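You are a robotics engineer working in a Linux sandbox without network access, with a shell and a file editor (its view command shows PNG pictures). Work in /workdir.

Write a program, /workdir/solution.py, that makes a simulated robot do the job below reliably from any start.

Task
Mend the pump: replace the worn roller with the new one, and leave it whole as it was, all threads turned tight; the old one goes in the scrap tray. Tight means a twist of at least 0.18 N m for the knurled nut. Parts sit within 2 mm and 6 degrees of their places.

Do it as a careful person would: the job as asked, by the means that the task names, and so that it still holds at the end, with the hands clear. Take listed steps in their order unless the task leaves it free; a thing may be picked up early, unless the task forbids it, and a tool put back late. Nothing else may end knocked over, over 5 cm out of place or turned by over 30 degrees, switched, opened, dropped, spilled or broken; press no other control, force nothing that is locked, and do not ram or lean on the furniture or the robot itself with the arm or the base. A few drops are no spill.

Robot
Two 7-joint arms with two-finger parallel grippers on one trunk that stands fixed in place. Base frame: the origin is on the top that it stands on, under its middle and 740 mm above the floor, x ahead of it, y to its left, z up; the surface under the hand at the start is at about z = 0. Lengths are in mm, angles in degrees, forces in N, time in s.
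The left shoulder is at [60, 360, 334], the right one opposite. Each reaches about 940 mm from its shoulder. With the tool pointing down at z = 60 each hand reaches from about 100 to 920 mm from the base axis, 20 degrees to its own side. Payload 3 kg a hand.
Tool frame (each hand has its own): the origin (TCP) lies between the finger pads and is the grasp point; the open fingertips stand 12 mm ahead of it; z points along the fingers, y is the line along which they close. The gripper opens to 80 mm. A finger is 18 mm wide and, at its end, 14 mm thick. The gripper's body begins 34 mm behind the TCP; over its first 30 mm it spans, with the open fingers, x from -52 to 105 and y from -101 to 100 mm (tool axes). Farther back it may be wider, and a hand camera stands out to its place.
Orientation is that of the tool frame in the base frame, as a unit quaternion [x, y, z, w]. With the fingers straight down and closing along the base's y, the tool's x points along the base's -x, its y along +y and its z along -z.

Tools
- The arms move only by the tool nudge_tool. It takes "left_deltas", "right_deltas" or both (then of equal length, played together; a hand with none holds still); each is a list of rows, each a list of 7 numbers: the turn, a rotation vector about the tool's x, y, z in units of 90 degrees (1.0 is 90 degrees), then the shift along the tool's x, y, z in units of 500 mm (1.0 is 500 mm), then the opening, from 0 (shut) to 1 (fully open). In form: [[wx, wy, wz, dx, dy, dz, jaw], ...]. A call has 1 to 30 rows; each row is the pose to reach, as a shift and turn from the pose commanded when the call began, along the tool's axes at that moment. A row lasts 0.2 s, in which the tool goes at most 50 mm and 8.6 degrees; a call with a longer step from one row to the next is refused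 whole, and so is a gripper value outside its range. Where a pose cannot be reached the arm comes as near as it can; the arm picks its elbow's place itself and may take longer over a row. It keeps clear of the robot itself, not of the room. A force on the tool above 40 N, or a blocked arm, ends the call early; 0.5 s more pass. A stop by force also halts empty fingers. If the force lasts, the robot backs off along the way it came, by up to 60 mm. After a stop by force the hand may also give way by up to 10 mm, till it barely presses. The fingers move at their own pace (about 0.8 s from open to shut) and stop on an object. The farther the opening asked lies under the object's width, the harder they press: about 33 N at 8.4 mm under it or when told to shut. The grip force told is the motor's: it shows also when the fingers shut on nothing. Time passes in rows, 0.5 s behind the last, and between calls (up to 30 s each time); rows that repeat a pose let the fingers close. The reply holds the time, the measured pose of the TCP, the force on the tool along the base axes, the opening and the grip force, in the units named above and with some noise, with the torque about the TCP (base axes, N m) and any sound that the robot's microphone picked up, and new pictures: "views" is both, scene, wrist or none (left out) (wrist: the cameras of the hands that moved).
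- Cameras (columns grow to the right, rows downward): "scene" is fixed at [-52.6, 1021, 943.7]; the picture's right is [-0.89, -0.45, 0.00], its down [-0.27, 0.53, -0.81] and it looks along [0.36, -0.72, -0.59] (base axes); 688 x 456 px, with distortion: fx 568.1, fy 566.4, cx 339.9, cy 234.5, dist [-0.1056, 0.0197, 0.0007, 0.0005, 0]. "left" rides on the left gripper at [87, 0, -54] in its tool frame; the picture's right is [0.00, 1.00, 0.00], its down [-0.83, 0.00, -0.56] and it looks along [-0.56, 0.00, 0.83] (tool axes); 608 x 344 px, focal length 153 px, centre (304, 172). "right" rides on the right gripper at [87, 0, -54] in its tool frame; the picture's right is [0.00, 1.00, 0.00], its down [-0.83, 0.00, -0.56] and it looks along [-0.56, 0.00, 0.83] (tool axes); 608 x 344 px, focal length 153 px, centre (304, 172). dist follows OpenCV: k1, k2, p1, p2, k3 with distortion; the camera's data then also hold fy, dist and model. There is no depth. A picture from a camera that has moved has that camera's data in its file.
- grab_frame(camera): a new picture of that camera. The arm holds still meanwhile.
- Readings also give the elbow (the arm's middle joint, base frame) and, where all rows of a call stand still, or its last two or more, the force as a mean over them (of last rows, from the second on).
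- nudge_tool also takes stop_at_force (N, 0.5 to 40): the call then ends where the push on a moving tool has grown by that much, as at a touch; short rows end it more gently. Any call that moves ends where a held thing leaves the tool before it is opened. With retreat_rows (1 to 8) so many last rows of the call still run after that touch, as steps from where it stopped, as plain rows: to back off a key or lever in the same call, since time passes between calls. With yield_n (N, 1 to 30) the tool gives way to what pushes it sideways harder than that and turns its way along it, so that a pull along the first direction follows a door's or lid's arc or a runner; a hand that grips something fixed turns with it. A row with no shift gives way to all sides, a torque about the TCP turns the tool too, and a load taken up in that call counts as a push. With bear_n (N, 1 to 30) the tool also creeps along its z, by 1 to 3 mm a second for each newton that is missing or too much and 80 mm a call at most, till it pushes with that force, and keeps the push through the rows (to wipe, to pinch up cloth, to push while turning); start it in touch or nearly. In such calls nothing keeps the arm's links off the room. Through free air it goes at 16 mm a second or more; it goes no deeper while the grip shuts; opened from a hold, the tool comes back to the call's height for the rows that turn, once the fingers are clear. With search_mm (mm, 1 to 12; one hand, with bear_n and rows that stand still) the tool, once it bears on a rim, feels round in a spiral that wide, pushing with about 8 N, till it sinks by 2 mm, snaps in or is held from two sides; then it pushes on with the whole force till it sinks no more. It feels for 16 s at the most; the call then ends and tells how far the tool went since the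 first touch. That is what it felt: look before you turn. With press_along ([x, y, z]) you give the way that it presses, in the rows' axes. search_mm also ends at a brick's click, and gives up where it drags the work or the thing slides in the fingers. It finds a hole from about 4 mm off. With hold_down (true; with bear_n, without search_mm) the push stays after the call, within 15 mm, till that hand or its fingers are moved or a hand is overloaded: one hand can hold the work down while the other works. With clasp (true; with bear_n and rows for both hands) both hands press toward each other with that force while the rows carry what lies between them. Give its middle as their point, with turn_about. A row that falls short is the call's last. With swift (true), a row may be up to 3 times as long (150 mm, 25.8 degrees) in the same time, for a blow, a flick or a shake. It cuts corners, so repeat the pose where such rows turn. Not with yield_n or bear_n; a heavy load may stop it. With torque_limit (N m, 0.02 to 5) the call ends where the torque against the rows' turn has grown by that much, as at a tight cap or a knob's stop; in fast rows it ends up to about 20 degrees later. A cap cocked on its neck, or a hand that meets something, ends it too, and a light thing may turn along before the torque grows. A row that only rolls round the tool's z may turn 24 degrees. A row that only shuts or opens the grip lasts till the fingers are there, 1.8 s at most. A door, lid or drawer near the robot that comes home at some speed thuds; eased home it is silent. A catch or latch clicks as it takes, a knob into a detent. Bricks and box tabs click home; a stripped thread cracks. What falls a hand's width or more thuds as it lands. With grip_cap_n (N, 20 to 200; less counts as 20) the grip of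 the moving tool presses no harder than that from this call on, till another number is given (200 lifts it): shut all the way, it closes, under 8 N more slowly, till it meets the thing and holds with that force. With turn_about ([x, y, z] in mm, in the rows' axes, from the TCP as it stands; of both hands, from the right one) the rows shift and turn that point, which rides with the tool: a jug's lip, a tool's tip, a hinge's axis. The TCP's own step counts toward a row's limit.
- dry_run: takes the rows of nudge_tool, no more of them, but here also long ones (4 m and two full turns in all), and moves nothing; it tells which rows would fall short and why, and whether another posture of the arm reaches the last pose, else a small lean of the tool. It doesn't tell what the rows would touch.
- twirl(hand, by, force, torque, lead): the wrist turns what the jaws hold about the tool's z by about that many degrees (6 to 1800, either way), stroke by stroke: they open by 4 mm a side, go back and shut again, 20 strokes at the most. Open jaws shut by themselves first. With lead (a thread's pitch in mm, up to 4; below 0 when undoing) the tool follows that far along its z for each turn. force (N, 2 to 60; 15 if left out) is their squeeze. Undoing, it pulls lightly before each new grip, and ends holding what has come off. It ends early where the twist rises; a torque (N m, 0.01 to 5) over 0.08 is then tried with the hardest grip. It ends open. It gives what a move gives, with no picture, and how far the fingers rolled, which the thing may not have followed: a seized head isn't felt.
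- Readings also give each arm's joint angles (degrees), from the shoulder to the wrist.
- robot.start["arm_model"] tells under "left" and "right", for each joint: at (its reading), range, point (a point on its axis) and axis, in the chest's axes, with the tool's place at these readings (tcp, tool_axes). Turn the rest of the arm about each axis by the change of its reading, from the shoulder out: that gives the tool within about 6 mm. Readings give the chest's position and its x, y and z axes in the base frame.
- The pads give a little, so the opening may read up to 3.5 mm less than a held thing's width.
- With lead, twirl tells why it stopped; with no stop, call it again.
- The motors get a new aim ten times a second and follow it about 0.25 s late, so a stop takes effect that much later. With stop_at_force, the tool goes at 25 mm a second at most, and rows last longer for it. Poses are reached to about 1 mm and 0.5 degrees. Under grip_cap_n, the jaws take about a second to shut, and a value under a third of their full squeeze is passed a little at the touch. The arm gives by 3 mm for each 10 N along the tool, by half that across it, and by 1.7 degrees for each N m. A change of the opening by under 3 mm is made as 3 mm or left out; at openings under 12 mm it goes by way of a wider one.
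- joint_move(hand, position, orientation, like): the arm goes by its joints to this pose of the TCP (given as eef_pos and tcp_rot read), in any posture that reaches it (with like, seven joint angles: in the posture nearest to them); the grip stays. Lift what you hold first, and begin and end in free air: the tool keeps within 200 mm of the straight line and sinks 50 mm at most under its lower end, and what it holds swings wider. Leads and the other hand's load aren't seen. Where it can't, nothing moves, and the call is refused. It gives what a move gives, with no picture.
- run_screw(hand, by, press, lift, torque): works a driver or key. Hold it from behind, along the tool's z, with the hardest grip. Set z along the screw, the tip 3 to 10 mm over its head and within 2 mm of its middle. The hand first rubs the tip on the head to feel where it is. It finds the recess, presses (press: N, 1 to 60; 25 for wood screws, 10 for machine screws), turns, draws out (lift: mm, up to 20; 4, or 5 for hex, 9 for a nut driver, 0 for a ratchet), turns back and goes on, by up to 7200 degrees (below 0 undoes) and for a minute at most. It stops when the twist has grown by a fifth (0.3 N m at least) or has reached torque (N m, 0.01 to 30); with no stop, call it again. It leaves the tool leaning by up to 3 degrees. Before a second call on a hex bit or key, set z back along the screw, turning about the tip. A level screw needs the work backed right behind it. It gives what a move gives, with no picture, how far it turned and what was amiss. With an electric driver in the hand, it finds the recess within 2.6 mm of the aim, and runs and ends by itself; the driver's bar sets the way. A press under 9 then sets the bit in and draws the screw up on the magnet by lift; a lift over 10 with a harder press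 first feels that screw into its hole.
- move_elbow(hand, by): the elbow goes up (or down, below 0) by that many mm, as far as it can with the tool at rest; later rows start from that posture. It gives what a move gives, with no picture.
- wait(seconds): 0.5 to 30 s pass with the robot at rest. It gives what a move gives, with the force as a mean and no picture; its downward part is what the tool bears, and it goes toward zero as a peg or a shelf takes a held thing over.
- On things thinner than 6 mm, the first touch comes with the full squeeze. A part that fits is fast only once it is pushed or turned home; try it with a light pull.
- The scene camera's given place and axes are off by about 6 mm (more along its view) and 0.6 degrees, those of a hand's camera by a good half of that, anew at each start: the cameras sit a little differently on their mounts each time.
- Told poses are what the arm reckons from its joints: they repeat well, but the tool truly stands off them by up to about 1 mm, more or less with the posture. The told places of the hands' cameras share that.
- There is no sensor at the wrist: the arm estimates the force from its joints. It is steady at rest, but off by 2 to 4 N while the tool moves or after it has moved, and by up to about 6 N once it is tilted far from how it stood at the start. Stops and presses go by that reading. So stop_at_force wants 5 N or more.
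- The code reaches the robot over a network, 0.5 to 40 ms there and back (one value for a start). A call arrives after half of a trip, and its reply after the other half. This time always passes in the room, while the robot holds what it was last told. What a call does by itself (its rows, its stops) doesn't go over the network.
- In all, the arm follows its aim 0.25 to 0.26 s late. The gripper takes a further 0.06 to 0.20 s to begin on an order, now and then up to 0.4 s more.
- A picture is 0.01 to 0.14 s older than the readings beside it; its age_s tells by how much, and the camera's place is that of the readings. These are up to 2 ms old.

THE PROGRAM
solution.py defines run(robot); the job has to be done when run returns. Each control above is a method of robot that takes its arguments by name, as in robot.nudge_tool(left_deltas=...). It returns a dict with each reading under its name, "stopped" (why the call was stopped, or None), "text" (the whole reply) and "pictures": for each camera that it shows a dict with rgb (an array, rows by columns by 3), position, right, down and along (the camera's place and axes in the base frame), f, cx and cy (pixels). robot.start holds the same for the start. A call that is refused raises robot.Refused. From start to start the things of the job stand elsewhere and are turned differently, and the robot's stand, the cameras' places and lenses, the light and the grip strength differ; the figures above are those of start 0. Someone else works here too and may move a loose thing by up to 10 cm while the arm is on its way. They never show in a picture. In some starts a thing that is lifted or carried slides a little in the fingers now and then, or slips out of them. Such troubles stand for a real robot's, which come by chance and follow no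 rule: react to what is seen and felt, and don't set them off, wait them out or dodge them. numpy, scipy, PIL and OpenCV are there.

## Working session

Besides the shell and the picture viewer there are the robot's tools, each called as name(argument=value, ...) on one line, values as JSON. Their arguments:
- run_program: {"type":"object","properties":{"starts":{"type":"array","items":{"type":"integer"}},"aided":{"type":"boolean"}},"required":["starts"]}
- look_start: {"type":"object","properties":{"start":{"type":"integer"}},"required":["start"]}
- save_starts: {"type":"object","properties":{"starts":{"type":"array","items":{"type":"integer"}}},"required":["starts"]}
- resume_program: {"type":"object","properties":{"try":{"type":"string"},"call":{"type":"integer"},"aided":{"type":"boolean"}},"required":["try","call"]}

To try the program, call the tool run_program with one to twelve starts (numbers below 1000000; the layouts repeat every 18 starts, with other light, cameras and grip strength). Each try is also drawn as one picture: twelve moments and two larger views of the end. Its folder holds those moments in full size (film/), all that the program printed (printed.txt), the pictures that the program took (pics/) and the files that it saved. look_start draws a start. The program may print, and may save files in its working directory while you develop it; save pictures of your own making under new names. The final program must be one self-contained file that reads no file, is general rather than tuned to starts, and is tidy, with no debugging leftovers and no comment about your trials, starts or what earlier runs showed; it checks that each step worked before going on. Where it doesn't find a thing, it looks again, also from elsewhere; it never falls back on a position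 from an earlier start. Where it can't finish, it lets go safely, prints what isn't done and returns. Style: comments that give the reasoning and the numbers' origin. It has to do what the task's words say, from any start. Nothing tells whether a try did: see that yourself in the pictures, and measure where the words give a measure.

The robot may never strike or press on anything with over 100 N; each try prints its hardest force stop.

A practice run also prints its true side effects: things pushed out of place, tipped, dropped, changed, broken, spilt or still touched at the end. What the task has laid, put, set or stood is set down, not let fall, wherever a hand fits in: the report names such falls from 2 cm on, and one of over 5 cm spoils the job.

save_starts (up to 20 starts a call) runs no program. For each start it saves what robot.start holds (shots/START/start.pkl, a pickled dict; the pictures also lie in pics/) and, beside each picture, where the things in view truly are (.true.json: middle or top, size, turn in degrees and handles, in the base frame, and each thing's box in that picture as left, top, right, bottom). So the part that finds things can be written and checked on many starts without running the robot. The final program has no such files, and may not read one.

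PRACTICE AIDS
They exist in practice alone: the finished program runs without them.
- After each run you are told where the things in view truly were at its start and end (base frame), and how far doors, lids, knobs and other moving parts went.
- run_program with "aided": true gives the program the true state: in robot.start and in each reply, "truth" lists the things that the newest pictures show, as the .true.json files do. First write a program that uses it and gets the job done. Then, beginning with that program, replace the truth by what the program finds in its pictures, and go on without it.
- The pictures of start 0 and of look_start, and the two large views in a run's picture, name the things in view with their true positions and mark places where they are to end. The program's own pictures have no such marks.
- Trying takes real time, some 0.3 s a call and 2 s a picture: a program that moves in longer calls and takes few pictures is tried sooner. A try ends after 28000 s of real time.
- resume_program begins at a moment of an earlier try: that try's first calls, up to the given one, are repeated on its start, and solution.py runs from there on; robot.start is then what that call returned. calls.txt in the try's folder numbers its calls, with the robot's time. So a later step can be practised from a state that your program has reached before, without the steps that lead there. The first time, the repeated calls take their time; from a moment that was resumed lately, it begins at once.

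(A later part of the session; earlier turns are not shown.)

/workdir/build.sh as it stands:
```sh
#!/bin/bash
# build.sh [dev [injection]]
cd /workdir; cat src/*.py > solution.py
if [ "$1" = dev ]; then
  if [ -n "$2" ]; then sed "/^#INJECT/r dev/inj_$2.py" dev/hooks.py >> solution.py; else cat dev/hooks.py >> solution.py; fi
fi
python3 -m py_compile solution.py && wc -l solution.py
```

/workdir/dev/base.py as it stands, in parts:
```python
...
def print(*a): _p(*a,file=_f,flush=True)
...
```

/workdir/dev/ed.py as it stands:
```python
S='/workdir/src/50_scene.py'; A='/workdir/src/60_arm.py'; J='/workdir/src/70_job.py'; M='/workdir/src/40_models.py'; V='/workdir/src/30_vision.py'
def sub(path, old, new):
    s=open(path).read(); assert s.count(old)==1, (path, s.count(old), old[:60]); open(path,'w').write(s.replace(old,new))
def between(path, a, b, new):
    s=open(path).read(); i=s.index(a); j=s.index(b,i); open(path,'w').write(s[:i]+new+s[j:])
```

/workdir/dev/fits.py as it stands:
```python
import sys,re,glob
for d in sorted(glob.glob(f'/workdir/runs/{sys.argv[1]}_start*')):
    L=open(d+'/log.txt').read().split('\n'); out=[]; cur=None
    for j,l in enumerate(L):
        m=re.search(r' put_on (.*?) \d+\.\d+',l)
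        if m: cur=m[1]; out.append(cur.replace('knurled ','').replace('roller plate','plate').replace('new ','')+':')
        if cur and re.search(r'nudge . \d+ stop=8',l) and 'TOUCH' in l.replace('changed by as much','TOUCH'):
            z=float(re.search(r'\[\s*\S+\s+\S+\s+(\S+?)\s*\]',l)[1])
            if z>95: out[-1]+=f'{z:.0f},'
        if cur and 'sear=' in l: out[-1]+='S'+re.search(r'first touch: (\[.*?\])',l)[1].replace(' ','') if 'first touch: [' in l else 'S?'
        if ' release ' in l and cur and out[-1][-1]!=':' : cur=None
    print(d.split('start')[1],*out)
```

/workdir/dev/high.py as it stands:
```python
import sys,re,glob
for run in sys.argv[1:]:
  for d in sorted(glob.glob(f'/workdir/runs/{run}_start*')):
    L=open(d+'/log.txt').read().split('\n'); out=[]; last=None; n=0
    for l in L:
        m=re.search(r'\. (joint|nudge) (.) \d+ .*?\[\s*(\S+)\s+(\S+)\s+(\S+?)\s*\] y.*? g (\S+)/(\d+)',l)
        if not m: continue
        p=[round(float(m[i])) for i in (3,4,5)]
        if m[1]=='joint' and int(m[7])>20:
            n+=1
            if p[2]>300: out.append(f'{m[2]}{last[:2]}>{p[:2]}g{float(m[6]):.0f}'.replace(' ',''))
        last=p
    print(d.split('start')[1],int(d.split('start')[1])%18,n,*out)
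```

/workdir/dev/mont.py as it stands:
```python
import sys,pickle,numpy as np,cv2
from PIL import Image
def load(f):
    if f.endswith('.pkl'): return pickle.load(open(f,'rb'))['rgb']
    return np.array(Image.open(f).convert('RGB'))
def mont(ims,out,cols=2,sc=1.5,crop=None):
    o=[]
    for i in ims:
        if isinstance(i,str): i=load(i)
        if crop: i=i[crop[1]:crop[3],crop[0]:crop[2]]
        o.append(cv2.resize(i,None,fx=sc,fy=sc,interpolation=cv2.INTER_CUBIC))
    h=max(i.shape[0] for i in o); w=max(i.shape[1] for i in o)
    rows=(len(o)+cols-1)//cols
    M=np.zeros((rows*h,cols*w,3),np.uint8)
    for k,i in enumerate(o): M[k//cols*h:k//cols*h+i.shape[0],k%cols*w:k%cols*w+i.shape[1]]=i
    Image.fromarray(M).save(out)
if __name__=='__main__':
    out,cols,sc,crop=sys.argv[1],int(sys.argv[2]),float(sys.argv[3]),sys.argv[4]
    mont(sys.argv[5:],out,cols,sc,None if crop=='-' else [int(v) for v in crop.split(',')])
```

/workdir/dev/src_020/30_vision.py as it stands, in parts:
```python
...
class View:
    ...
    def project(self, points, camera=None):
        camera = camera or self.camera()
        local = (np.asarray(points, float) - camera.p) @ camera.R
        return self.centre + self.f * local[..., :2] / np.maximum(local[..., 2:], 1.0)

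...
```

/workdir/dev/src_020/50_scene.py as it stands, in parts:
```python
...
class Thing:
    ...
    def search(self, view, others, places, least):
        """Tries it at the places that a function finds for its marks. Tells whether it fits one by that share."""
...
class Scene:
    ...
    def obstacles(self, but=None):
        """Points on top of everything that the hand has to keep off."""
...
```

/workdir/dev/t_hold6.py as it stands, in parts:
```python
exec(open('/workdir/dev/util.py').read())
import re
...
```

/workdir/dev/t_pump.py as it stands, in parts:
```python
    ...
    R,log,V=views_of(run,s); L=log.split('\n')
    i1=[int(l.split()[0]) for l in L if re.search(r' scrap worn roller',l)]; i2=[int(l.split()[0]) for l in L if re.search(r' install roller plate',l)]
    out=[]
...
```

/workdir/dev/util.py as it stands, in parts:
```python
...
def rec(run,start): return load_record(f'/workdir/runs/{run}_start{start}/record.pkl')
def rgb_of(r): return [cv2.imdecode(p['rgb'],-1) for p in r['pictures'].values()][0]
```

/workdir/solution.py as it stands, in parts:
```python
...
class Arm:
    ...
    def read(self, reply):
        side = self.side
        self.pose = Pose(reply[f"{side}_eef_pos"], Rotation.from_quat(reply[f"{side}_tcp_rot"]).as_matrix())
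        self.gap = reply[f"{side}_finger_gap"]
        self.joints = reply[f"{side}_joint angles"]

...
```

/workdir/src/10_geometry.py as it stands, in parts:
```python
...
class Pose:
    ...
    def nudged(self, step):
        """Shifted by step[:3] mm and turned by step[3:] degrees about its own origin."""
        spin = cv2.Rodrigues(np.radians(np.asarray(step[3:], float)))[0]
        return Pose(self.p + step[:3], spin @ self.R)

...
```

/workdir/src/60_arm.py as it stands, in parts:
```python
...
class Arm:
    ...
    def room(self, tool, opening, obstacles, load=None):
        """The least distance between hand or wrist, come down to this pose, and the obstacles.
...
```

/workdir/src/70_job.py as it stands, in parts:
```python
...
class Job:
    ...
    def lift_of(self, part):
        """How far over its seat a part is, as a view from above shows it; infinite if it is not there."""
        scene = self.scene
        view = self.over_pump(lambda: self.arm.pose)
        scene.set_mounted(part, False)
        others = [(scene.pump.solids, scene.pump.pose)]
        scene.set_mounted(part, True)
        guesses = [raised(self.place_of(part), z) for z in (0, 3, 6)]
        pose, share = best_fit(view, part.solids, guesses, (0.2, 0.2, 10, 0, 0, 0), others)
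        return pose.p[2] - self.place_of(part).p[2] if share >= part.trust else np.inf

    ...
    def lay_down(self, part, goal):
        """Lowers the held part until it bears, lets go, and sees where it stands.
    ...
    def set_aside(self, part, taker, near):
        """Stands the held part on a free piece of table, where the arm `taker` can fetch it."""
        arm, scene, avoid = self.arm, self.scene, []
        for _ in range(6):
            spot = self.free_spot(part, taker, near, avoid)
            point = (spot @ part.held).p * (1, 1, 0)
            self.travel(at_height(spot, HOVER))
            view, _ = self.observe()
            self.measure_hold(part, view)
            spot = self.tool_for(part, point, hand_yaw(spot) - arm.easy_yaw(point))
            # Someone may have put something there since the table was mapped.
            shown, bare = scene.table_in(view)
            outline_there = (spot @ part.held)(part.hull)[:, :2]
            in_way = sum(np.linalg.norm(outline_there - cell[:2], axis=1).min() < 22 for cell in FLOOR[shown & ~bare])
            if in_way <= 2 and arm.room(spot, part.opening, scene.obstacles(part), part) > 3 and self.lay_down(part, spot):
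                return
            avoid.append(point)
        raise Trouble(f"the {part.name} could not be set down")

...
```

View /tmp/m.png

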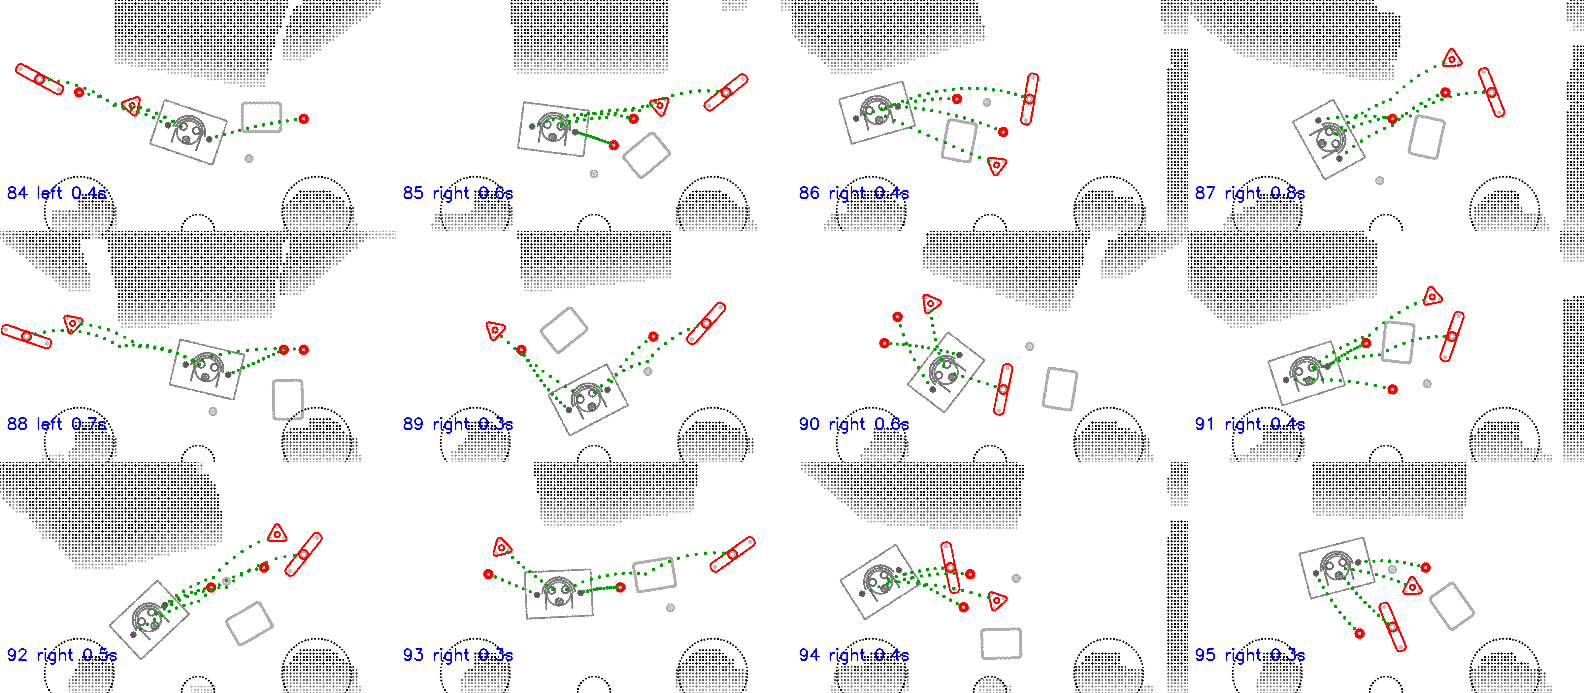

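```bash
cd /workdir && ./build.sh && awk 'length>120{print FILENAME": "FNR": "length}' src/*.py; python3 - <<'EOF'
import ast,re
src=open('/workdir/solution.py').read(); t=ast.parse(src)
names=set()
for n in ast.walk(t):
    if isinstance(n,(ast.FunctionDef,ast.ClassDef)): names.add(n.name)
for n in t.body:
    if isinstance(n,ast.Assign):
        for x in ast.walk(n.targets[0]):
            if isinstance(x,ast.Name): names.add(x.id)
    if isinstance(n,(ast.Import,ast.ImportFrom)):
        for a in n.names: names.add(a.asname or a.name)
attrs={n.attr for n in ast.walk(t) if isinstance(n,ast.Attribute) and isinstance(n.ctx,ast.Store)}
for n in sorted(names|attrs):
    c=len(re.findall(r'\b'+n+r'\b',src))
    if c<2: print('unused',n)
loads={n.attr for n in ast.walk(t) if isinstance(n,ast.Attribute) and isinstance(n.ctx,ast.Load)}
print('attr never read',attrs-loads)
EOF
python3 -m pyflakes solution.py 2>&1 | head; grep -n -i -E "start [0-9]|trial|earlier|run [0-9]|tried" solution.py
```

```text
1695 solution.py
src/70_job.py: 421: 123
src/70_job.py: 595: 121
unused __call__
unused __matmul__
unused run
attr never read set()
python3.13: No module named pyflakes
421:            trial, error = start.nudged(step), x[free.sum():] if mount else None
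422:            return np.concatenate([((view.project(trial(points), view.camera(error)) - found) * normals).sum(1)
```

```bash
cd /workdir && cat > /tmp/e3.py <<'EOF'
exec(open('/workdir/dev/ed.py').read())
sub(J,'''            if in_way <= 2 and arm.room(spot, part.opening, scene.obstacles(part), part) > 3 and self.lay_down(part, spot):
''','''            room = arm.room(spot, part.opening, scene.obstacles(part), part)
            if in_way <= 2 and room > 3 and self.lay_down(part, spot):
''')
sub(J,'''        scene = self.scene
        return [*((f"take off the {part.name}", self.put_by, part) for part in (*scene.nuts, scene.bridge, scene.plate)),
''','''        scene = self.scene
        over_roller = *scene.nuts, scene.bridge, scene.plate
        return [*((f"take off the {part.name}", self.put_by, part) for part in over_roller),
''')
sub(V,'trial, error = start.nudged(step)','moved, error = start.nudged(step)')
sub(V,'view.project(trial(points)','view.project(moved(points)')
open('/workdir/src/00_head.py','w').write('''"""Replaces the pump's worn roller.

The two knurled nuts, the bridge and the roller plate come off and are stood on the table. The worn
roller goes into the scrap tray, the new one onto its pin, and the rest back on, with the nuts tight.

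Everything is found by fitting its outline to the edges in the hand cameras' pictures, and is looked
at again just before it is touched, since it may have been moved. Lengths are in mm, angles in degrees.
"""
''')
EOF
python3 /tmp/e3.py && ./build.sh dev && rm -rf dev/src_021 && cp -r src dev/src_021
```

```text
1808 solution.py
```

run_program(starts=[96,97,98,99,100,101,102,103,104,105,106,107], aided=false)

```text
start 96: the program ran to its end; ended at 922 s after 601 calls; force stops 0; side effects: none; picture: runs/021_start96/film.png
truly, at the start (base frame, mm): media pump middle [283.0, 170.0, 65.0], turned -32.0 degrees; roller middle [307.0, 169.0, 89.0], turned -32.0 degrees; roller middle [272.0, 191.0, 89.0], turned -32.0 degrees; roller middle [265.0, 6.0, 13.0], turned 132.0 degrees; roller plate middle [280.0, 165.0, 116.0], turned -32.0 degrees; bearing bridge middle [283.0, 170.0, 121.0], turned -32.0 degrees; knurled nut middle [227.0, 205.0, 126.0], turned -32.0 degrees; knurled nut middle [339.0, 135.0, 126.0], turned -32.0 degrees; worn roller middle [270.0, 150.0, 89.0], turned -32.0 degrees; scrap tray top [325.0, -133.0, 4.0], turned 173.0 degrees; leaflet middle [565.0, 182.0, 133.0], turned -102.0 degrees
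truly, at the end (base frame, mm): media pump middle [283.0, 170.0, 65.0], turned -32.0 degrees; roller middle [307.0, 169.0, 89.0], turned -32.0 degrees; roller middle [272.0, 191.0, 89.0], turned -32.0 degrees; roller middle [270.0, 149.0, 89.0], turned 99.0 degrees; roller plate middle [280.0, 164.0, 116.0], turned -32.0 degrees; bearing bridge middle [283.0, 170.0, 121.0], turned -32.0 degrees; knurled nut middle [227.0, 205.0, 126.0], turned 38.0 degrees; knurled nut middle [339.0, 134.0, 126.0], turned 107.0 degrees; worn roller middle [324.0, -136.0, 17.0], turned -5.0 degrees; scrap tray top [325.0, -133.0, 4.0], turned 173.0 degrees

start 97: the program ran to its end; ended at 935 s after 605 calls; force stops 0; side effects: none; picture: runs/021_start97/film.png
truly, at the start (base frame, mm): media pump middle [209.0, 55.0, 65.0], turned -94.0 degrees; roller middle [439.0, 191.0, 13.0], turned 145.0 degrees; roller plate middle [203.0, 55.0, 116.0], turned -94.0 degrees; bearing bridge middle [209.0, 55.0, 121.0], turned -94.0 degrees; knurled nut middle [213.0, 121.0, 126.0], turned -94.0 degrees; knurled nut middle [205.0, -11.0, 126.0], turned -94.0 degrees; worn roller middle [185.0, 56.0, 89.0], turned -94.0 degrees; scrap tray top [379.0, -40.0, 4.0], turned -34.0 degrees; leaflet middle [610.0, 147.0, 133.0], turned -90.0 degrees; scrap tray middle [379.0, -40.0, 15.0], turned -34.0 degrees
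truly, at the end (base frame, mm): media pump middle [208.0, 55.0, 65.0], turned -94.0 degrees; roller middle [219.0, 33.0, 89.0], turned -94.0 degrees; roller middle [222.0, 75.0, 89.0], turned -94.0 degrees; roller middle [185.0, 57.0, 89.0], turned -53.0 degrees; roller plate middle [202.0, 56.0, 116.0], turned -94.0 degrees; bearing bridge middle [208.0, 56.0, 121.0], turned -94.0 degrees; knurled nut middle [213.0, 121.0, 126.0], turned 35.0 degrees; knurled nut middle [204.0, -11.0, 126.0], turned 35.0 degrees; worn roller middle [377.0, -41.0, 17.0], turned 91.0 degrees; scrap tray top [379.0, -40.0, 4.0], turned -34.0 degrees

start 98: the program ran to its end; ended at 905 s after 586 calls; force stops 0; side effects: none; picture: runs/021_start98/film.png
truly, at the start (base frame, mm): media pump middle [357.0, 19.0, 65.0], turned -76.0 degrees; roller middle [373.0, 2.0, 89.0], turned -76.0 degrees; roller middle [364.0, 42.0, 89.0], turned -76.0 degrees; roller middle [215.0, -4.0, 13.0], turned 109.0 degrees; roller plate middle [351.0, 18.0, 116.0], turned -76.0 degrees; bearing bridge middle [357.0, 19.0, 121.0], turned -76.0 degrees; knurled nut middle [341.0, 83.0, 126.0], turned -76.0 degrees; knurled nut middle [372.0, -45.0, 126.0], turned -76.0 degrees; worn roller middle [333.0, 14.0, 89.0], turned -76.0 degrees; scrap tray top [350.0, -240.0, 4.0], turned -90.0 degrees; leaflet middle [605.0, -32.0, 133.0], turned -92.0 degrees; scrap tray middle [350.0, -240.0, 15.0], turned -90.0 degrees
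truly, at the end (base frame, mm): media pump middle [356.0, 19.0, 65.0], turned -76.0 degrees; roller middle [373.0, 2.0, 89.0], turned -76.0 degrees; roller middle [363.0, 42.0, 89.0], turned -76.0 degrees; roller middle [333.0, 13.0, 89.0], turned -56.0 degrees; roller plate middle [351.0, 18.0, 116.0], turned -76.0 degrees; bearing bridge middle [356.0, 19.0, 121.0], turned -76.0 degrees; knurled nut middle [341.0, 83.0, 126.0], turned 63.0 degrees; knurled nut middle [372.0, -45.0, 126.0], turned 58.0 degrees; worn roller middle [352.0, -240.0, 17.0], turned -64.0 degrees; scrap tray top [350.0, -240.0, 4.0], turned -90.0 degrees

start 99: the program ran to its end; ended at 869 s after 577 calls; force stops 0; side effects: none; picture: runs/021_start99/film.png
truly, at the start (base frame, mm): media pump middle [157.0, -69.0, 65.0], turned -105.0 degrees; roller middle [403.0, 99.0, 13.0], turned 162.0 degrees; roller plate middle [151.0, -68.0, 116.0], turned -105.0 degrees; bearing bridge middle [157.0, -69.0, 121.0], turned -105.0 degrees; knurled nut middle [175.0, -6.0, 126.0], turned -105.0 degrees; knurled nut middle [140.0, -133.0, 126.0], turned -105.0 degrees; worn roller middle [134.0, -63.0, 89.0], turned -105.0 degrees; scrap tray top [393.0, 2.0, 4.0], turned 154.0 degrees; leaflet middle [603.0, 130.0, 133.0], turned -89.0 degrees; scrap tray middle [393.0, 2.0, 15.0], turned 154.0 degrees
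truly, at the end (base frame, mm): media pump middle [157.0, -69.0, 65.0], turned -105.0 degrees; roller middle [163.0, -93.0, 89.0], turned -105.0 degrees; roller middle [174.0, -52.0, 89.0], turned -105.0 degrees; roller middle [134.0, -63.0, 89.0], turned 54.0 degrees; roller plate middle [152.0, -68.0, 116.0], turned -106.0 degrees; bearing bridge middle [157.0, -69.0, 121.0], turned -105.0 degrees; knurled nut middle [175.0, -6.0, 126.0], turned 12.0 degrees; knurled nut middle [140.0, -133.0, 126.0], turned 20.0 degrees; worn roller middle [393.0, 3.0, 17.0], turned -2.0 degrees; scrap tray top [393.0, 2.0, 4.0], turned 154.0 degrees

start 100: the program ran to its end; ended at 977 s after 639 calls; force stops 0; side effects: none; picture: runs/021_start100/film.png
truly, at the start (base frame, mm): media pump middle [336.0, 194.0, 65.0], turned -88.0 degrees; roller middle [348.0, 215.0, 89.0], turned -88.0 degrees; roller middle [184.0, 199.0, 13.0], turned 45.0 degrees; roller plate middle [330.0, 193.0, 116.0], turned -88.0 degrees; bearing bridge middle [336.0, 194.0, 121.0], turned -88.0 degrees; knurled nut middle [335.0, 259.0, 126.0], turned -88.0 degrees; knurled nut middle [338.0, 128.0, 126.0], turned -88.0 degrees; worn roller middle [312.0, 193.0, 89.0], turned -88.0 degrees; scrap tray top [400.0, -40.0, 4.0], turned -90.0 degrees; leaflet middle [587.0, 185.0, 133.0], turned -86.0 degrees; scrap tray middle [400.0, -40.0, 15.0], turned -90.0 degrees
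truly, at the end (base frame, mm): media pump middle [336.0, 193.0, 65.0], turned -88.0 degrees; roller middle [312.0, 193.0, 89.0], turned -103.0 degrees; roller plate middle [330.0, 194.0, 116.0], turned -88.0 degrees; bearing bridge middle [336.0, 194.0, 121.0], turned -88.0 degrees; knurled nut middle [334.0, 259.0, 126.0], turned 38.0 degrees; knurled nut middle [338.0, 127.0, 126.0], turned 51.0 degrees; worn roller middle [396.0, -40.0, 17.0], turned 118.0 degrees; scrap tray top [400.0, -40.0, 4.0], turned -90.0 degrees

start 101: the program ran to its end; ended at 1015 s after 661 calls; force stops 0; side effects: none; picture: runs/021_start101/film.png
truly, at the start (base frame, mm): media pump middle [255.0, 75.0, 65.0], turned -115.0 degrees; roller middle [257.0, 51.0, 89.0], turned -115.0 degrees; roller middle [275.0, 89.0, 89.0], turned -115.0 degrees; roller middle [253.0, -124.0, 13.0], turned -140.0 degrees; roller plate middle [250.0, 78.0, 116.0], turned -115.0 degrees; bearing bridge middle [255.0, 75.0, 121.0], turned -115.0 degrees; knurled nut middle [283.0, 135.0, 126.0], turned -115.0 degrees; knurled nut middle [227.0, 16.0, 126.0], turned -115.0 degrees; scrap tray top [400.0, -190.0, 4.0], turned -90.0 degrees; leaflet middle [567.0, 119.0, 133.0], turned -70.0 degrees; scrap tray middle [400.0, -190.0, 15.0], turned -90.0 degrees
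truly, at the end (base frame, mm): media pump middle [256.0, 75.0, 65.0], turned -115.0 degrees; roller middle [258.0, 51.0, 89.0], turned -115.0 degrees; roller middle [275.0, 89.0, 89.0], turned -115.0 degrees; roller middle [234.0, 86.0, 89.0], turned -30.0 degrees; roller plate middle [251.0, 78.0, 116.0], turned -115.0 degrees; bearing bridge middle [256.0, 75.0, 121.0], turned -115.0 degrees; knurled nut middle [284.0, 135.0, 126.0], turned 128.0 degrees; knurled nut middle [227.0, 15.0, 126.0], turned 10.0 degrees; worn roller middle [398.0, -192.0, 17.0], turned 117.0 degrees; scrap tray top [400.0, -190.0, 4.0], turned -90.0 degrees

start 102: the program ran to its end; ended at 890 s after 584 calls; force stops 0; side effects: none; picture: runs/021_start102/film.png
truly, at the start (base frame, mm): media pump middle [299.0, 28.0, 65.0], turned -108.0 degrees; roller middle [304.0, 5.0, 89.0], turned -108.0 degrees; roller middle [317.0, 44.0, 89.0], turned -108.0 degrees; roller middle [223.0, -153.0, 13.0], turned -15.0 degrees; roller plate middle [293.0, 30.0, 116.0], turned -108.0 degrees; bearing bridge middle [299.0, 28.0, 121.0], turned -108.0 degrees; knurled nut middle [320.0, 91.0, 126.0], turned -108.0 degrees; knurled nut middle [278.0, -34.0, 126.0], turned -108.0 degrees; worn roller middle [276.0, 36.0, 89.0], turned -108.0 degrees; scrap tray top [350.0, -190.0, 4.0], turned -90.0 degrees; leaflet middle [578.0, 15.0, 133.0], turned -100.0 degrees; scrap tray middle [350.0, -190.0, 15.0], turned -90.0 degrees
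truly, at the end (base frame, mm): media pump middle [299.0, 29.0, 65.0], turned -108.0 degrees; roller middle [317.0, 44.0, 89.0], turned -108.0 degrees; roller middle [276.0, 36.0, 89.0], turned 117.0 degrees; roller plate middle [294.0, 31.0, 116.0], turned -108.0 degrees; bearing bridge middle [299.0, 28.0, 121.0], turned -108.0 degrees; knurled nut middle [278.0, -34.0, 126.0], turned 28.0 degrees; worn roller middle [353.0, -191.0, 17.0], turned 72.0 degrees; scrap tray top [350.0, -190.0, 4.0], turned -90.0 degrees

start 103: the program ran to its end; ended at 968 s after 624 calls; force stops 0; side effects: none; picture: runs/021_start103/film.png
truly, at the start (base frame, mm): media pump middle [307.0, 122.0, 65.0], turned -97.0 degrees; roller middle [316.0, 100.0, 89.0], turned -97.0 degrees; roller middle [322.0, 141.0, 89.0], turned -97.0 degrees; roller middle [174.0, 0.0, 13.0], turned 176.0 degrees; roller plate middle [301.0, 123.0, 116.0], turned -97.0 degrees; bearing bridge middle [307.0, 122.0, 121.0], turned -97.0 degrees; knurled nut middle [315.0, 187.0, 126.0], turned -97.0 degrees; knurled nut middle [299.0, 56.0, 126.0], turned -97.0 degrees; worn roller middle [283.0, 125.0, 89.0], turned -97.0 degrees; scrap tray top [228.0, -158.0, 4.0], turned 130.0 degrees; leaflet middle [577.0, 10.0, 133.0], turned -90.0 degrees
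truly, at the end (base frame, mm): media pump middle [307.0, 121.0, 65.0], turned -97.0 degrees; roller middle [316.0, 100.0, 89.0], turned -97.0 degrees; roller middle [321.0, 141.0, 89.0], turned -97.0 degrees; roller middle [283.0, 125.0, 89.0], turned -85.0 degrees; roller plate middle [301.0, 122.0, 116.0], turned -97.0 degrees; bearing bridge middle [307.0, 121.0, 121.0], turned -97.0 degrees; knurled nut middle [315.0, 187.0, 126.0], turned 48.0 degrees; knurled nut middle [299.0, 56.0, 126.0], turned -17.0 degrees; worn roller middle [228.0, -157.0, 17.0], turned 153.0 degrees; scrap tray top [228.0, -158.0, 4.0], turned 130.0 degrees

start 104: the program ran to its end; ended at 1184 s after 709 calls; force stops 0; side effects: none; picture: runs/021_start104/film.png
truly, at the start (base frame, mm): media pump middle [356.0, 342.0, 65.0], turned -74.0 degrees; roller middle [389.0, 4.0, 13.0], turned 85.0 degrees; roller plate middle [350.0, 340.0, 116.0], turned -74.0 degrees; bearing bridge middle [356.0, 342.0, 121.0], turned -74.0 degrees; knurled nut middle [338.0, 405.0, 126.0], turned -74.0 degrees; knurled nut middle [374.0, 278.0, 126.0], turned -74.0 degrees; worn roller middle [333.0, 335.0, 89.0], turned -74.0 degrees; scrap tray top [269.0, 96.0, 4.0], turned 169.0 degrees; leaflet middle [620.0, 252.0, 133.0], turned -74.0 degrees; scrap tray middle [269.0, 96.0, 15.0], turned 169.0 degrees
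truly, at the end (base frame, mm): media pump middle [355.0, 342.0, 65.0], turned -74.0 degrees; roller middle [332.0, 335.0, 89.0], turned -170.0 degrees; roller plate middle [349.0, 340.0, 116.0], turned -73.0 degrees; bearing bridge middle [354.0, 342.0, 121.0], turned -74.0 degrees; knurled nut middle [337.0, 405.0, 126.0], turned 56.0 degrees; knurled nut middle [373.0, 278.0, 126.0], turned 61.0 degrees; worn roller middle [269.0, 94.0, 17.0], turned -175.0 degrees; scrap tray top [269.0, 96.0, 4.0], turned 169.0 degrees

start 105: the program ran to its end; ended at 923 s after 599 calls; force stops 0; side effects: none; picture: runs/021_start105/film.png
truly, at the start (base frame, mm): media pump middle [276.0, 173.0, 65.0], turned -151.0 degrees; roller middle [264.0, 153.0, 89.0], turned -151.0 degrees; roller middle [300.0, 173.0, 89.0], turned -151.0 degrees; roller middle [154.0, 21.0, 13.0], turned 49.0 degrees; roller plate middle [273.0, 178.0, 116.0], turned -151.0 degrees; bearing bridge middle [276.0, 173.0, 121.0], turned -151.0 degrees; knurled nut middle [334.0, 205.0, 126.0], turned -151.0 degrees; knurled nut middle [218.0, 141.0, 126.0], turned -151.0 degrees; worn roller middle [265.0, 194.0, 89.0], turned -151.0 degrees; scrap tray top [283.0, -124.0, 4.0], turned -13.0 degrees; leaflet middle [584.0, 181.0, 133.0], turned -101.0 degrees; scrap tray middle [283.0, -124.0, 15.0], turned -13.0 degrees
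truly, at the end (base frame, mm): media pump middle [277.0, 172.0, 65.0], turned -151.0 degrees; roller middle [264.0, 152.0, 89.0], turned -151.0 degrees; roller middle [301.0, 172.0, 89.0], turned -151.0 degrees; roller middle [265.0, 194.0, 89.0], turned 141.0 degrees; roller plate middle [274.0, 177.0, 116.0], turned -151.0 degrees; bearing bridge middle [276.0, 172.0, 121.0], turned -151.0 degrees; knurled nut middle [334.0, 204.0, 126.0], turned -24.0 degrees; knurled nut middle [219.0, 141.0, 126.0], turned -20.0 degrees; scrap tray top [283.0, -124.0, 4.0], turned -13.0 degrees

start 106: the program ran to its end; ended at 914 s after 572 calls; force stops 0; side effects: none; picture: runs/021_start106/film.png
truly, at the start (base frame, mm): media pump middle [280.0, -27.0, 65.0], turned -103.0 degrees; roller middle [296.0, -10.0, 89.0], turned -103.0 degrees; roller middle [154.0, -42.0, 13.0], turned -24.0 degrees; roller plate middle [274.0, -26.0, 116.0], turned -103.0 degrees; bearing bridge middle [280.0, -27.0, 121.0], turned -103.0 degrees; knurled nut middle [295.0, 37.0, 126.0], turned -103.0 degrees; knurled nut middle [265.0, -92.0, 126.0], turned -103.0 degrees; worn roller middle [257.0, -22.0, 89.0], turned -103.0 degrees; scrap tray top [189.0, -272.0, 4.0], turned -179.0 degrees; leaflet middle [526.0, 17.0, 133.0], turned -85.0 degrees
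truly, at the end (base frame, mm): media pump middle [279.0, -28.0, 65.0], turned -104.0 degrees; roller middle [285.0, -51.0, 89.0], turned -104.0 degrees; roller middle [296.0, -10.0, 89.0], turned -104.0 degrees; roller middle [256.0, -22.0, 89.0], turned 143.0 degrees; roller plate middle [273.0, -26.0, 116.0], turned -104.0 degrees; bearing bridge middle [279.0, -28.0, 121.0], turned -104.0 degrees; knurled nut middle [295.0, 36.0, 126.0], turned 25.0 degrees; knurled nut middle [263.0, -92.0, 126.0], turned 28.0 degrees; worn roller middle [210.0, -264.0, 17.0], turned -62.0 degrees; scrap tray top [189.0, -272.0, 4.0], turned -179.0 degrees

start 107: the program ran to its end; ended at 1057 s after 656 calls; force stops 0; side effects: none; picture: runs/021_start107/film.png
truly, at the start (base frame, mm): media pump middle [193.0, 17.0, 65.0], turned -63.0 degrees; roller middle [213.0, 4.0, 89.0], turned -63.0 degrees; roller middle [194.0, 41.0, 89.0], turned -63.0 degrees; roller middle [278.0, -162.0, 13.0], turned 155.0 degrees; roller plate middle [188.0, 14.0, 116.0], turned -63.0 degrees; bearing bridge middle [193.0, 17.0, 121.0], turned -63.0 degrees; knurled nut middle [163.0, 76.0, 126.0], turned -63.0 degrees; knurled nut middle [224.0, -41.0, 126.0], turned -63.0 degrees; worn roller middle [172.0, 6.0, 89.0], turned -63.0 degrees; scrap tray top [404.0, 90.0, 4.0], turned 128.0 degrees; leaflet middle [643.0, -2.0, 133.0], turned -84.0 degrees; scrap tray middle [404.0, 90.0, 15.0], turned 128.0 degrees
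truly, at the end (base frame, mm): media pump middle [195.0, 18.0, 65.0], turned -62.0 degrees; roller middle [215.0, 5.0, 89.0], turned -62.0 degrees; roller middle [196.0, 42.0, 89.0], turned -62.0 degrees; roller plate middle [190.0, 16.0, 116.0], turned -62.0 degrees; bearing bridge middle [195.0, 19.0, 121.0], turned -62.0 degrees; knurled nut middle [164.0, 76.0, 126.0], turned 64.0 degrees; knurled nut middle [226.0, -40.0, 126.0], turned 24.0 degrees; worn roller middle [403.0, 88.0, 17.0], turned 124.0 degrees; scrap tray top [404.0, 90.0, 4.0], turned 128.0 degrees
```

```bash
cd /workdir && dev/ev 021 | cut -c1-200; python3 dev/fits.py 021; python3 dev/high.py 021; cat runs/021_start*/printed.txt | head; ls runs/021_start102 runs/021_start102/film
```

```text
== 100 5a 1p -0.41 0.32 0.16 6.14 0.04 5.41 -0.22 
348 540.9 find pump
541 821.0 . nudge r 3 bear=10 sear=4 [338.6 127.7 140.4] y-255.0 t0.6 F [ 0. -1.8 1.3] Tz -0.11 g 25.1/33 q [ 2 125 0 -45] the rig
== 101 5a 3p -0.35 0.27 0.10 6.19 0.11 6.21 0.12 
402 611.7 = close_on False
== 102 4a 0p 0.11 -0.15 0.21 5.48 -0.32 5.87 -0.14 
484 734.3 . nudge l 3 bear=10 sear=4 [278.7 -33.5 143.9] y-106.1 t1.3 F [ 1.8 -0.6 -0.3] Tz 0.16 g 24.4/39 q [ 4 148 1 -47] the le
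== 103 4a 3p -0.09 -0.22 0.13 6.38 0.18 6.09 0.04 
== 104 5a 1p -0.05 0.26 0.18 6.30 0.23 4.98 -0.67 
 42 61.3 REFUSED joint_move [336.19082991655813, 399.9616077797258, 215.0] it found no way there; nothing moved
442 734.4 . nudge r 3 bear=10 sear=4 [337.4 403.9 140.9] y70.2 t14.7 F [ 0.8 -0.4 1.6] Tz -0.02 g 24.6/33 q [ 12 67 -13 6] the rig
612 1030.0 . nudge r 3 bear=10 sear=4 [373.4 278. 139.8] y-251.0 t1.6 F [0.9 0.5 3. ] Tz -0.03 g 24.8/33 q [ 4 89 -2 -44] the righ
== 105 4a 1p -0.38 -0.19 0.16 6.41 0.11 6.14 -0.11 
== 106 4a 0p -0.92 0.17 0.19 5.87 -0.10 6.32 0.12 
480 763.3 . nudge l 3 bear=10 sear=4 [262.6 -90.3 139.3] y-110.3 t0.9 F [4. 0.6 6.3] Tz 0.10 g 24.8/33 q [ 5 139 -1 -44] the left 
== 107 4a 2p -0.62 -0.19 0.06 6.61 0.19 6.68 0.37 
331 508.4 . nudge l 3 bear=10 sear=4 [171.3 5.7 101.4] y-152.5 t1.9 F [ 0.2 0.7 -0.7] Tz 0.06 g 18.9/41 q [ 5 161 -6 -74] the left
382 594.5 . nudge l 3 bear=10 sear=4 [192.3 17.9 133. ] y-156.7 t1.6 F [-2.5 -2.8 3.9] Tz 0.15 g 27.4/41 q [ 3 163 0 -88] the left
419 641.7 . nudge l 3 bear=10 sear=4 [162.3 75.7 140.7] y-69.9 t4.4 F [ 1.1 -3.1 -1.3] Tz 0.02 g 24.6/41 q [ 3 171 2 -1] the left 
== 96 4a 1p -0.24 -0.05 0.01 5.52 -0.31 5.92 0.04 
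306 481.5 . nudge r 3 bear=10 sear=4 [269.6 149.2 101.4] y57.7 t4.6 F [0.6 0.4 0.2] Tz 0.07 g 20.2/43 q [ 3 124 -1 10] the right t
508 775.5 . nudge r 3 bear=10 sear=4 [338.3 134.3 140.1] y-254.2 t0.0 F [1.5 0.6 1.7] Tz 0.28 g 25.0/43 q [ 2 124 -1 -45] the righ
== 97 4a 1p 0.10 0.52 0.16 5.03 -0.37 4.97 -0.53 
306 486.0 . nudge r 3 bear=10 sear=4 [186.5 57. 101.1] y-182.9 t0.6 F [-0.5 -0.4 0.8] Tz 0.05 g 20.3/36 q [ 4 150 0 -104] the righ
391 599.8 . nudge r 3 bear=10 sear=4 [213.4 119.7 139.8] y-242.8 t0.2 F [1.2 0.8 2.9] Tz 0.14 g 24.9/37 q [ 3 137 -1 -44] the righ
512 781.5 . nudge r 3 bear=10 sear=4 [205.1 -12.1 140.7] y-247.4 t0.4 F [0. 0. 2.4] Tz 0.05 g 24.6/36 q [ 3 160 0 -45] the right t
== 98 4a 0p 0.39 0.12 0.06 5.60 -0.22 6.10 -0.07 
375 571.4 . nudge l 3 bear=10 sear=4 [340.5 84.5 140.3] y-89.7 t0.4 F [ 0.7 -0.9 2.9] Tz 0.11 g 25.2/35 q [ 0 158 1 -46] the left 
491 753.8 . nudge l 3 bear=10 sear=4 [371.9 -44. 140.3] y-97.4 t1.5 F [1.8 0.1 1.7] Tz 0.13 g 25.2/36 q [ 3 136 1 -46] the left to
== 99 4a 0p -0.40 0.15 0.21 6.41 0.19 6.27 0.16 
100 roller:101, plate:124, bridge: nut 1:145,140, nut 2:144,145,S[0.0,-0.6,-4.2]
101 roller:102, plate:124, bridge:132, nut 1:141, nut 2:140,
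102 roller:102, plate:124, bridge:134, nut 1:144,140, nut 2:149,149,S[-0.4,1.4,-5.1]
103 roller:102, plate:124, bridge:131, nut 1:140, nut 2:140,
104 roller:101, plate:124, bridge:132, nut 1:145, nut 2:145,145,S[-0.3,-0.8,-4.5]
105 roller:101, plate: bridge:132, nut 1:140, nut 2:141,
106 roller:101, plate:124, bridge:131, nut 1:141, nut 2:144,144,S[-1.6,0.0,-0.5]
107 roller:131,131,S[-0.4,-0.4,-29.9] plate:124, bridge:135,S[-0.1,1.3,-2.0] nut 1:144,145,S[-1.8,-0.1,-4.9] nut 2:141,
96 roller:117,S[-0.3,-0.6,-14.6] plate:123, bridge:131, nut 1:144,140, nut 2:145,145,S[-0.2,-2.0,-5.0]
97 roller:131,130,S[0.5,0.2,-29.4] plate:124, bridge:131, nut 1:145,145,S[0.3,-0.6,-4.8] nut 2:146,146,S[0.5,-1.5,-4.9]
98 roller:102, plate:124, bridge:131, nut 1:145,146,S[-1.6,1.7,-5.5] nut 2:145,145,S[-0.4,0.7,-4.4]
99 roller:101, plate:124, bridge:131, nut 1:145,141, nut 2:140,
100 10 16 r[338,199]>[420,-200]g15
101 11 20
102 12 14
103 13 14
104 14 12
105 15 14
106 16 14
107 17 12
96 6 12
97 7 14
98 8 16
99 9 13
runs/021_start102:
calls.txt
film
film.png
log.txt
pics
printed.txt
record.pkl
solution.py

runs/021_start102/film:
00_0s.png
01_37s.png
02_74s.png
03_111s.png
04_157s.png
05_222s.png
06_278s.png
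07_387s.png
08_536s.png
09_662s.png
10_773s.png
11_890s.png
```

View /workdir/runs/021_start105/film.png

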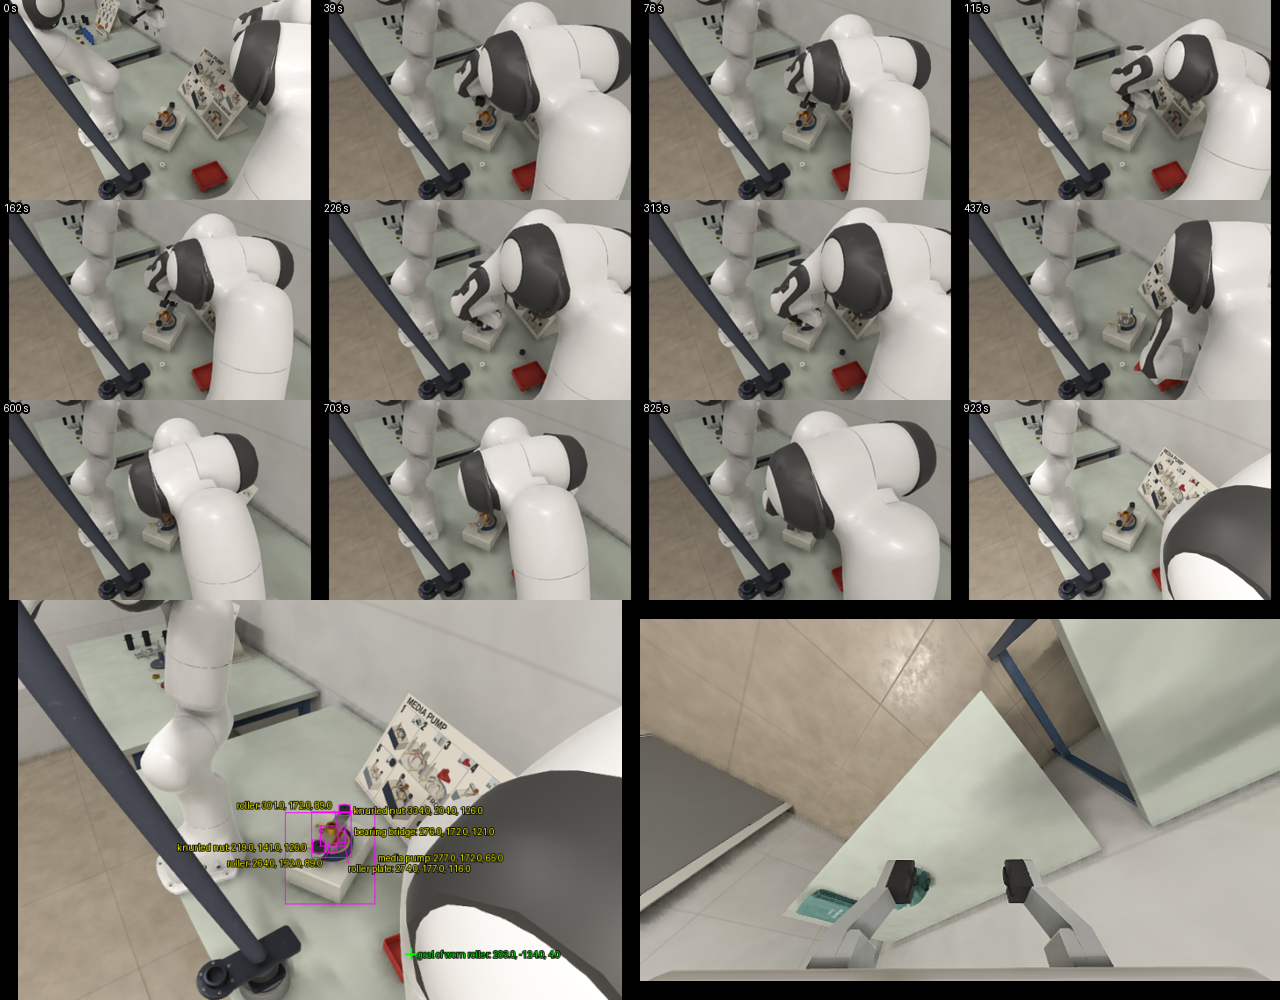

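```bash
cd /workdir && cat > dev/t_last.py <<'EOF'
exec(open('/workdir/dev/util.py').read())
import re
ims=[]
for spec in sys.argv[2:]:
    s,what=spec.split(':'); R=rec(sys.argv[1],s); log=open(f'/workdir/runs/{sys.argv[1]}_start{s}/log.txt').read()
    pat={'tray':r'follow worn roller view(\d+)','pump':r'follow pump view(\d+)','roller':r'install roller plate'}[what]
    n=int(re.findall(pat,log)[-1]) if what!='roller' else int(re.findall(r'follow pump view(\d+)',log[:log.index(pat)])[-1])
    im=np.ascontiguousarray(rgb_of(R[n][2])[40:300,140:470]); im=cv2.resize(im,None,fx=1.6,fy=1.6,interpolation=cv2.INTER_CUBIC); cv2.putText(im,f'{spec} {n}',(5,25),0,.8,(255,0,0),2); ims.append(im)
mont(ims,'/tmp/m.png',3,1)
EOF
python3 dev/t_last.py 021 102:pump 105:tray 107:roller
cat > dev/t_miss.py <<'EOF'
import sys,re,glob,numpy as np
np.set_printoptions(suppress=True,precision=1)
for run in sys.argv[1:]:
  A=[]
  for d in sorted(glob.glob(f'/workdir/runs/{run}_start*')):
    L=open(d+'/log.txt').read().split('\n'); cur=None
    def P(l):
        m=re.search(r'\[\s*(\S+)\s+(\S+)\s+(\S+?)\s*\] y(\S+) t(\S+)',l); return np.array([float(m[i]) for i in range(1,6)])
    for j,l in enumerate(L):
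        m=re.search(r' put_on (.*?) \d+\.\d+',l)
        if m: cur=m[1]; n=0
        if not cur or 'nut' not in cur: continue
        if 'measure_hold' in l: gp=re.search(r'grip-point (\[.*?\]) axis (\[.*?\])',l).groups(); n+=1
        if re.search(r'nudge . \d+ stop=8',l) and n: t=P(l); side=re.search(r'nudge (.)',l)[1]; before=P([x for x in L[:j] if '. nudge' in x][-1])
        if 'sear=' in l:
            e=P(l); dd=e[:2]-before[:2]; y=np.radians(t[3]); tx=-np.array([np.cos(y),np.sin(y)]); ty=np.array([-np.sin(y),np.cos(y)])
            A.append([dd@tx,dd@ty]); print(d.split('start')[1],side,cur[-5:],'tool shift',np.array(A[-1]),'tilt',t[4],*gp)
        if ' release ' in l and n: cur=None
  print(run,np.mean(A,0),np.std(A,0))
EOF
python3 dev/t_miss.py 021 020 019
```

```text
100 r nut 2 tool shift [-0.   0.4] tilt 0.7 [0.2 0.1 0.4] [ -0.4  -0.  -57.3]
102 l nut 2 tool shift [ 1.1 -0.7] tilt 1.5 [-0.1 -0.1  2.5] [ -1.5   0.2 -57.3]
104 r nut 2 tool shift [ 0.5 -0.2] tilt 1.3 [-0.5 -0.1 -0.4] [ -1.4  -0.  -57.3]
106 l nut 2 tool shift [-0.  -1.7] tilt 0.5 [-0.3 -0.2 -1.1] [ -0.4  -0.2 -57.3]
107 l nut 1 tool shift [ 0.2 -1.8] tilt 4.5 [-0.2 -0.  -0. ] [  4.6   0.2 -57.1]
96 r nut 2 tool shift [2.  0.7] tilt 0.0 [ 0.4  0.2 -0.2] [ -0.1  -0.3 -57.3]
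97 r nut 1 tool shift [ 1.3 -0.3] tilt 0.1 [-0.9  0.1  0.4] [  0.1  -0.1 -57.3]
97 r nut 2 tool shift [1.8 0.2] tilt 0.7 [-0.5  0.2  0.7] [  0.7   0.  -57.3]
98 l nut 1 tool shift [ 1.4 -1.5] tilt 0.4 [-0.1 -0.1  0.9] [ -0.6  -0.2 -57.3]
98 l nut 2 tool shift [ 0.7 -0.2] tilt 1.3 [-0.3  0.1  0.8] [ -1.5  -0.  -57.3]
021 [ 0.9 -0.5] [0.7 0.8]
84 l nut 2 tool shift [-3.7 -0.4] tilt 1.4 [-3.  -0.3  2.5] [  1.3  -0.2 -57.3]
88 l nut 1 tool shift [-2.5 -0.9] tilt 0.5 [-4.1  0.   2.2] [  0.2  -0.  -57.3]
89 l nut 2 tool shift [-1.5  0.6] tilt 1.0 [-2.3  0.   2.2] [  1.3   0.4 -57.3]
95 r nut 2 tool shift [1.2 0.8] tilt 0.4 [-1.  -0.1  1.1] [ -0.7  -0.2 -57.3]
020 [-1.6  0. ] [1.8 0.7]
73 r nut 1 tool shift [-3.5  0.1] tilt 0.3 [-4.1 -0.2  2.1] [  0.3  -0.3 -57.3]
74 r nut 1 tool shift [-2.9  0.2] tilt 0.6 [-3.3  0.1  2.5] [  0.6   0.  -57.3]
74 r nut 2 tool shift [-0.3  0.4] tilt 0.8 [-1.4  0.   1.7] [ -1.1  -0.  -57.3]
77 l nut 1 tool shift [-1.5 -0.4] tilt 0.2 [-2.5  0.   0.2] [ -0.1   0.3 -57.3]
77 l nut 2 tool shift [-1.9 -0.3] tilt 0.8 [-2.3 -0.2  0.6] [ -0.8  -0.2 -57.3]
78 r nut 1 tool shift [-2.3  0.7] tilt 0.7 [-4.   0.   1.7] [  0.6   0.  -57.3]
81 l nut 1 tool shift [-1.4 -0.3] tilt 0.3 [-3.7  0.1  3.9] [  0.   -0.1 -57.3]
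019 [-2.   0.1] [1.  0.4]
```

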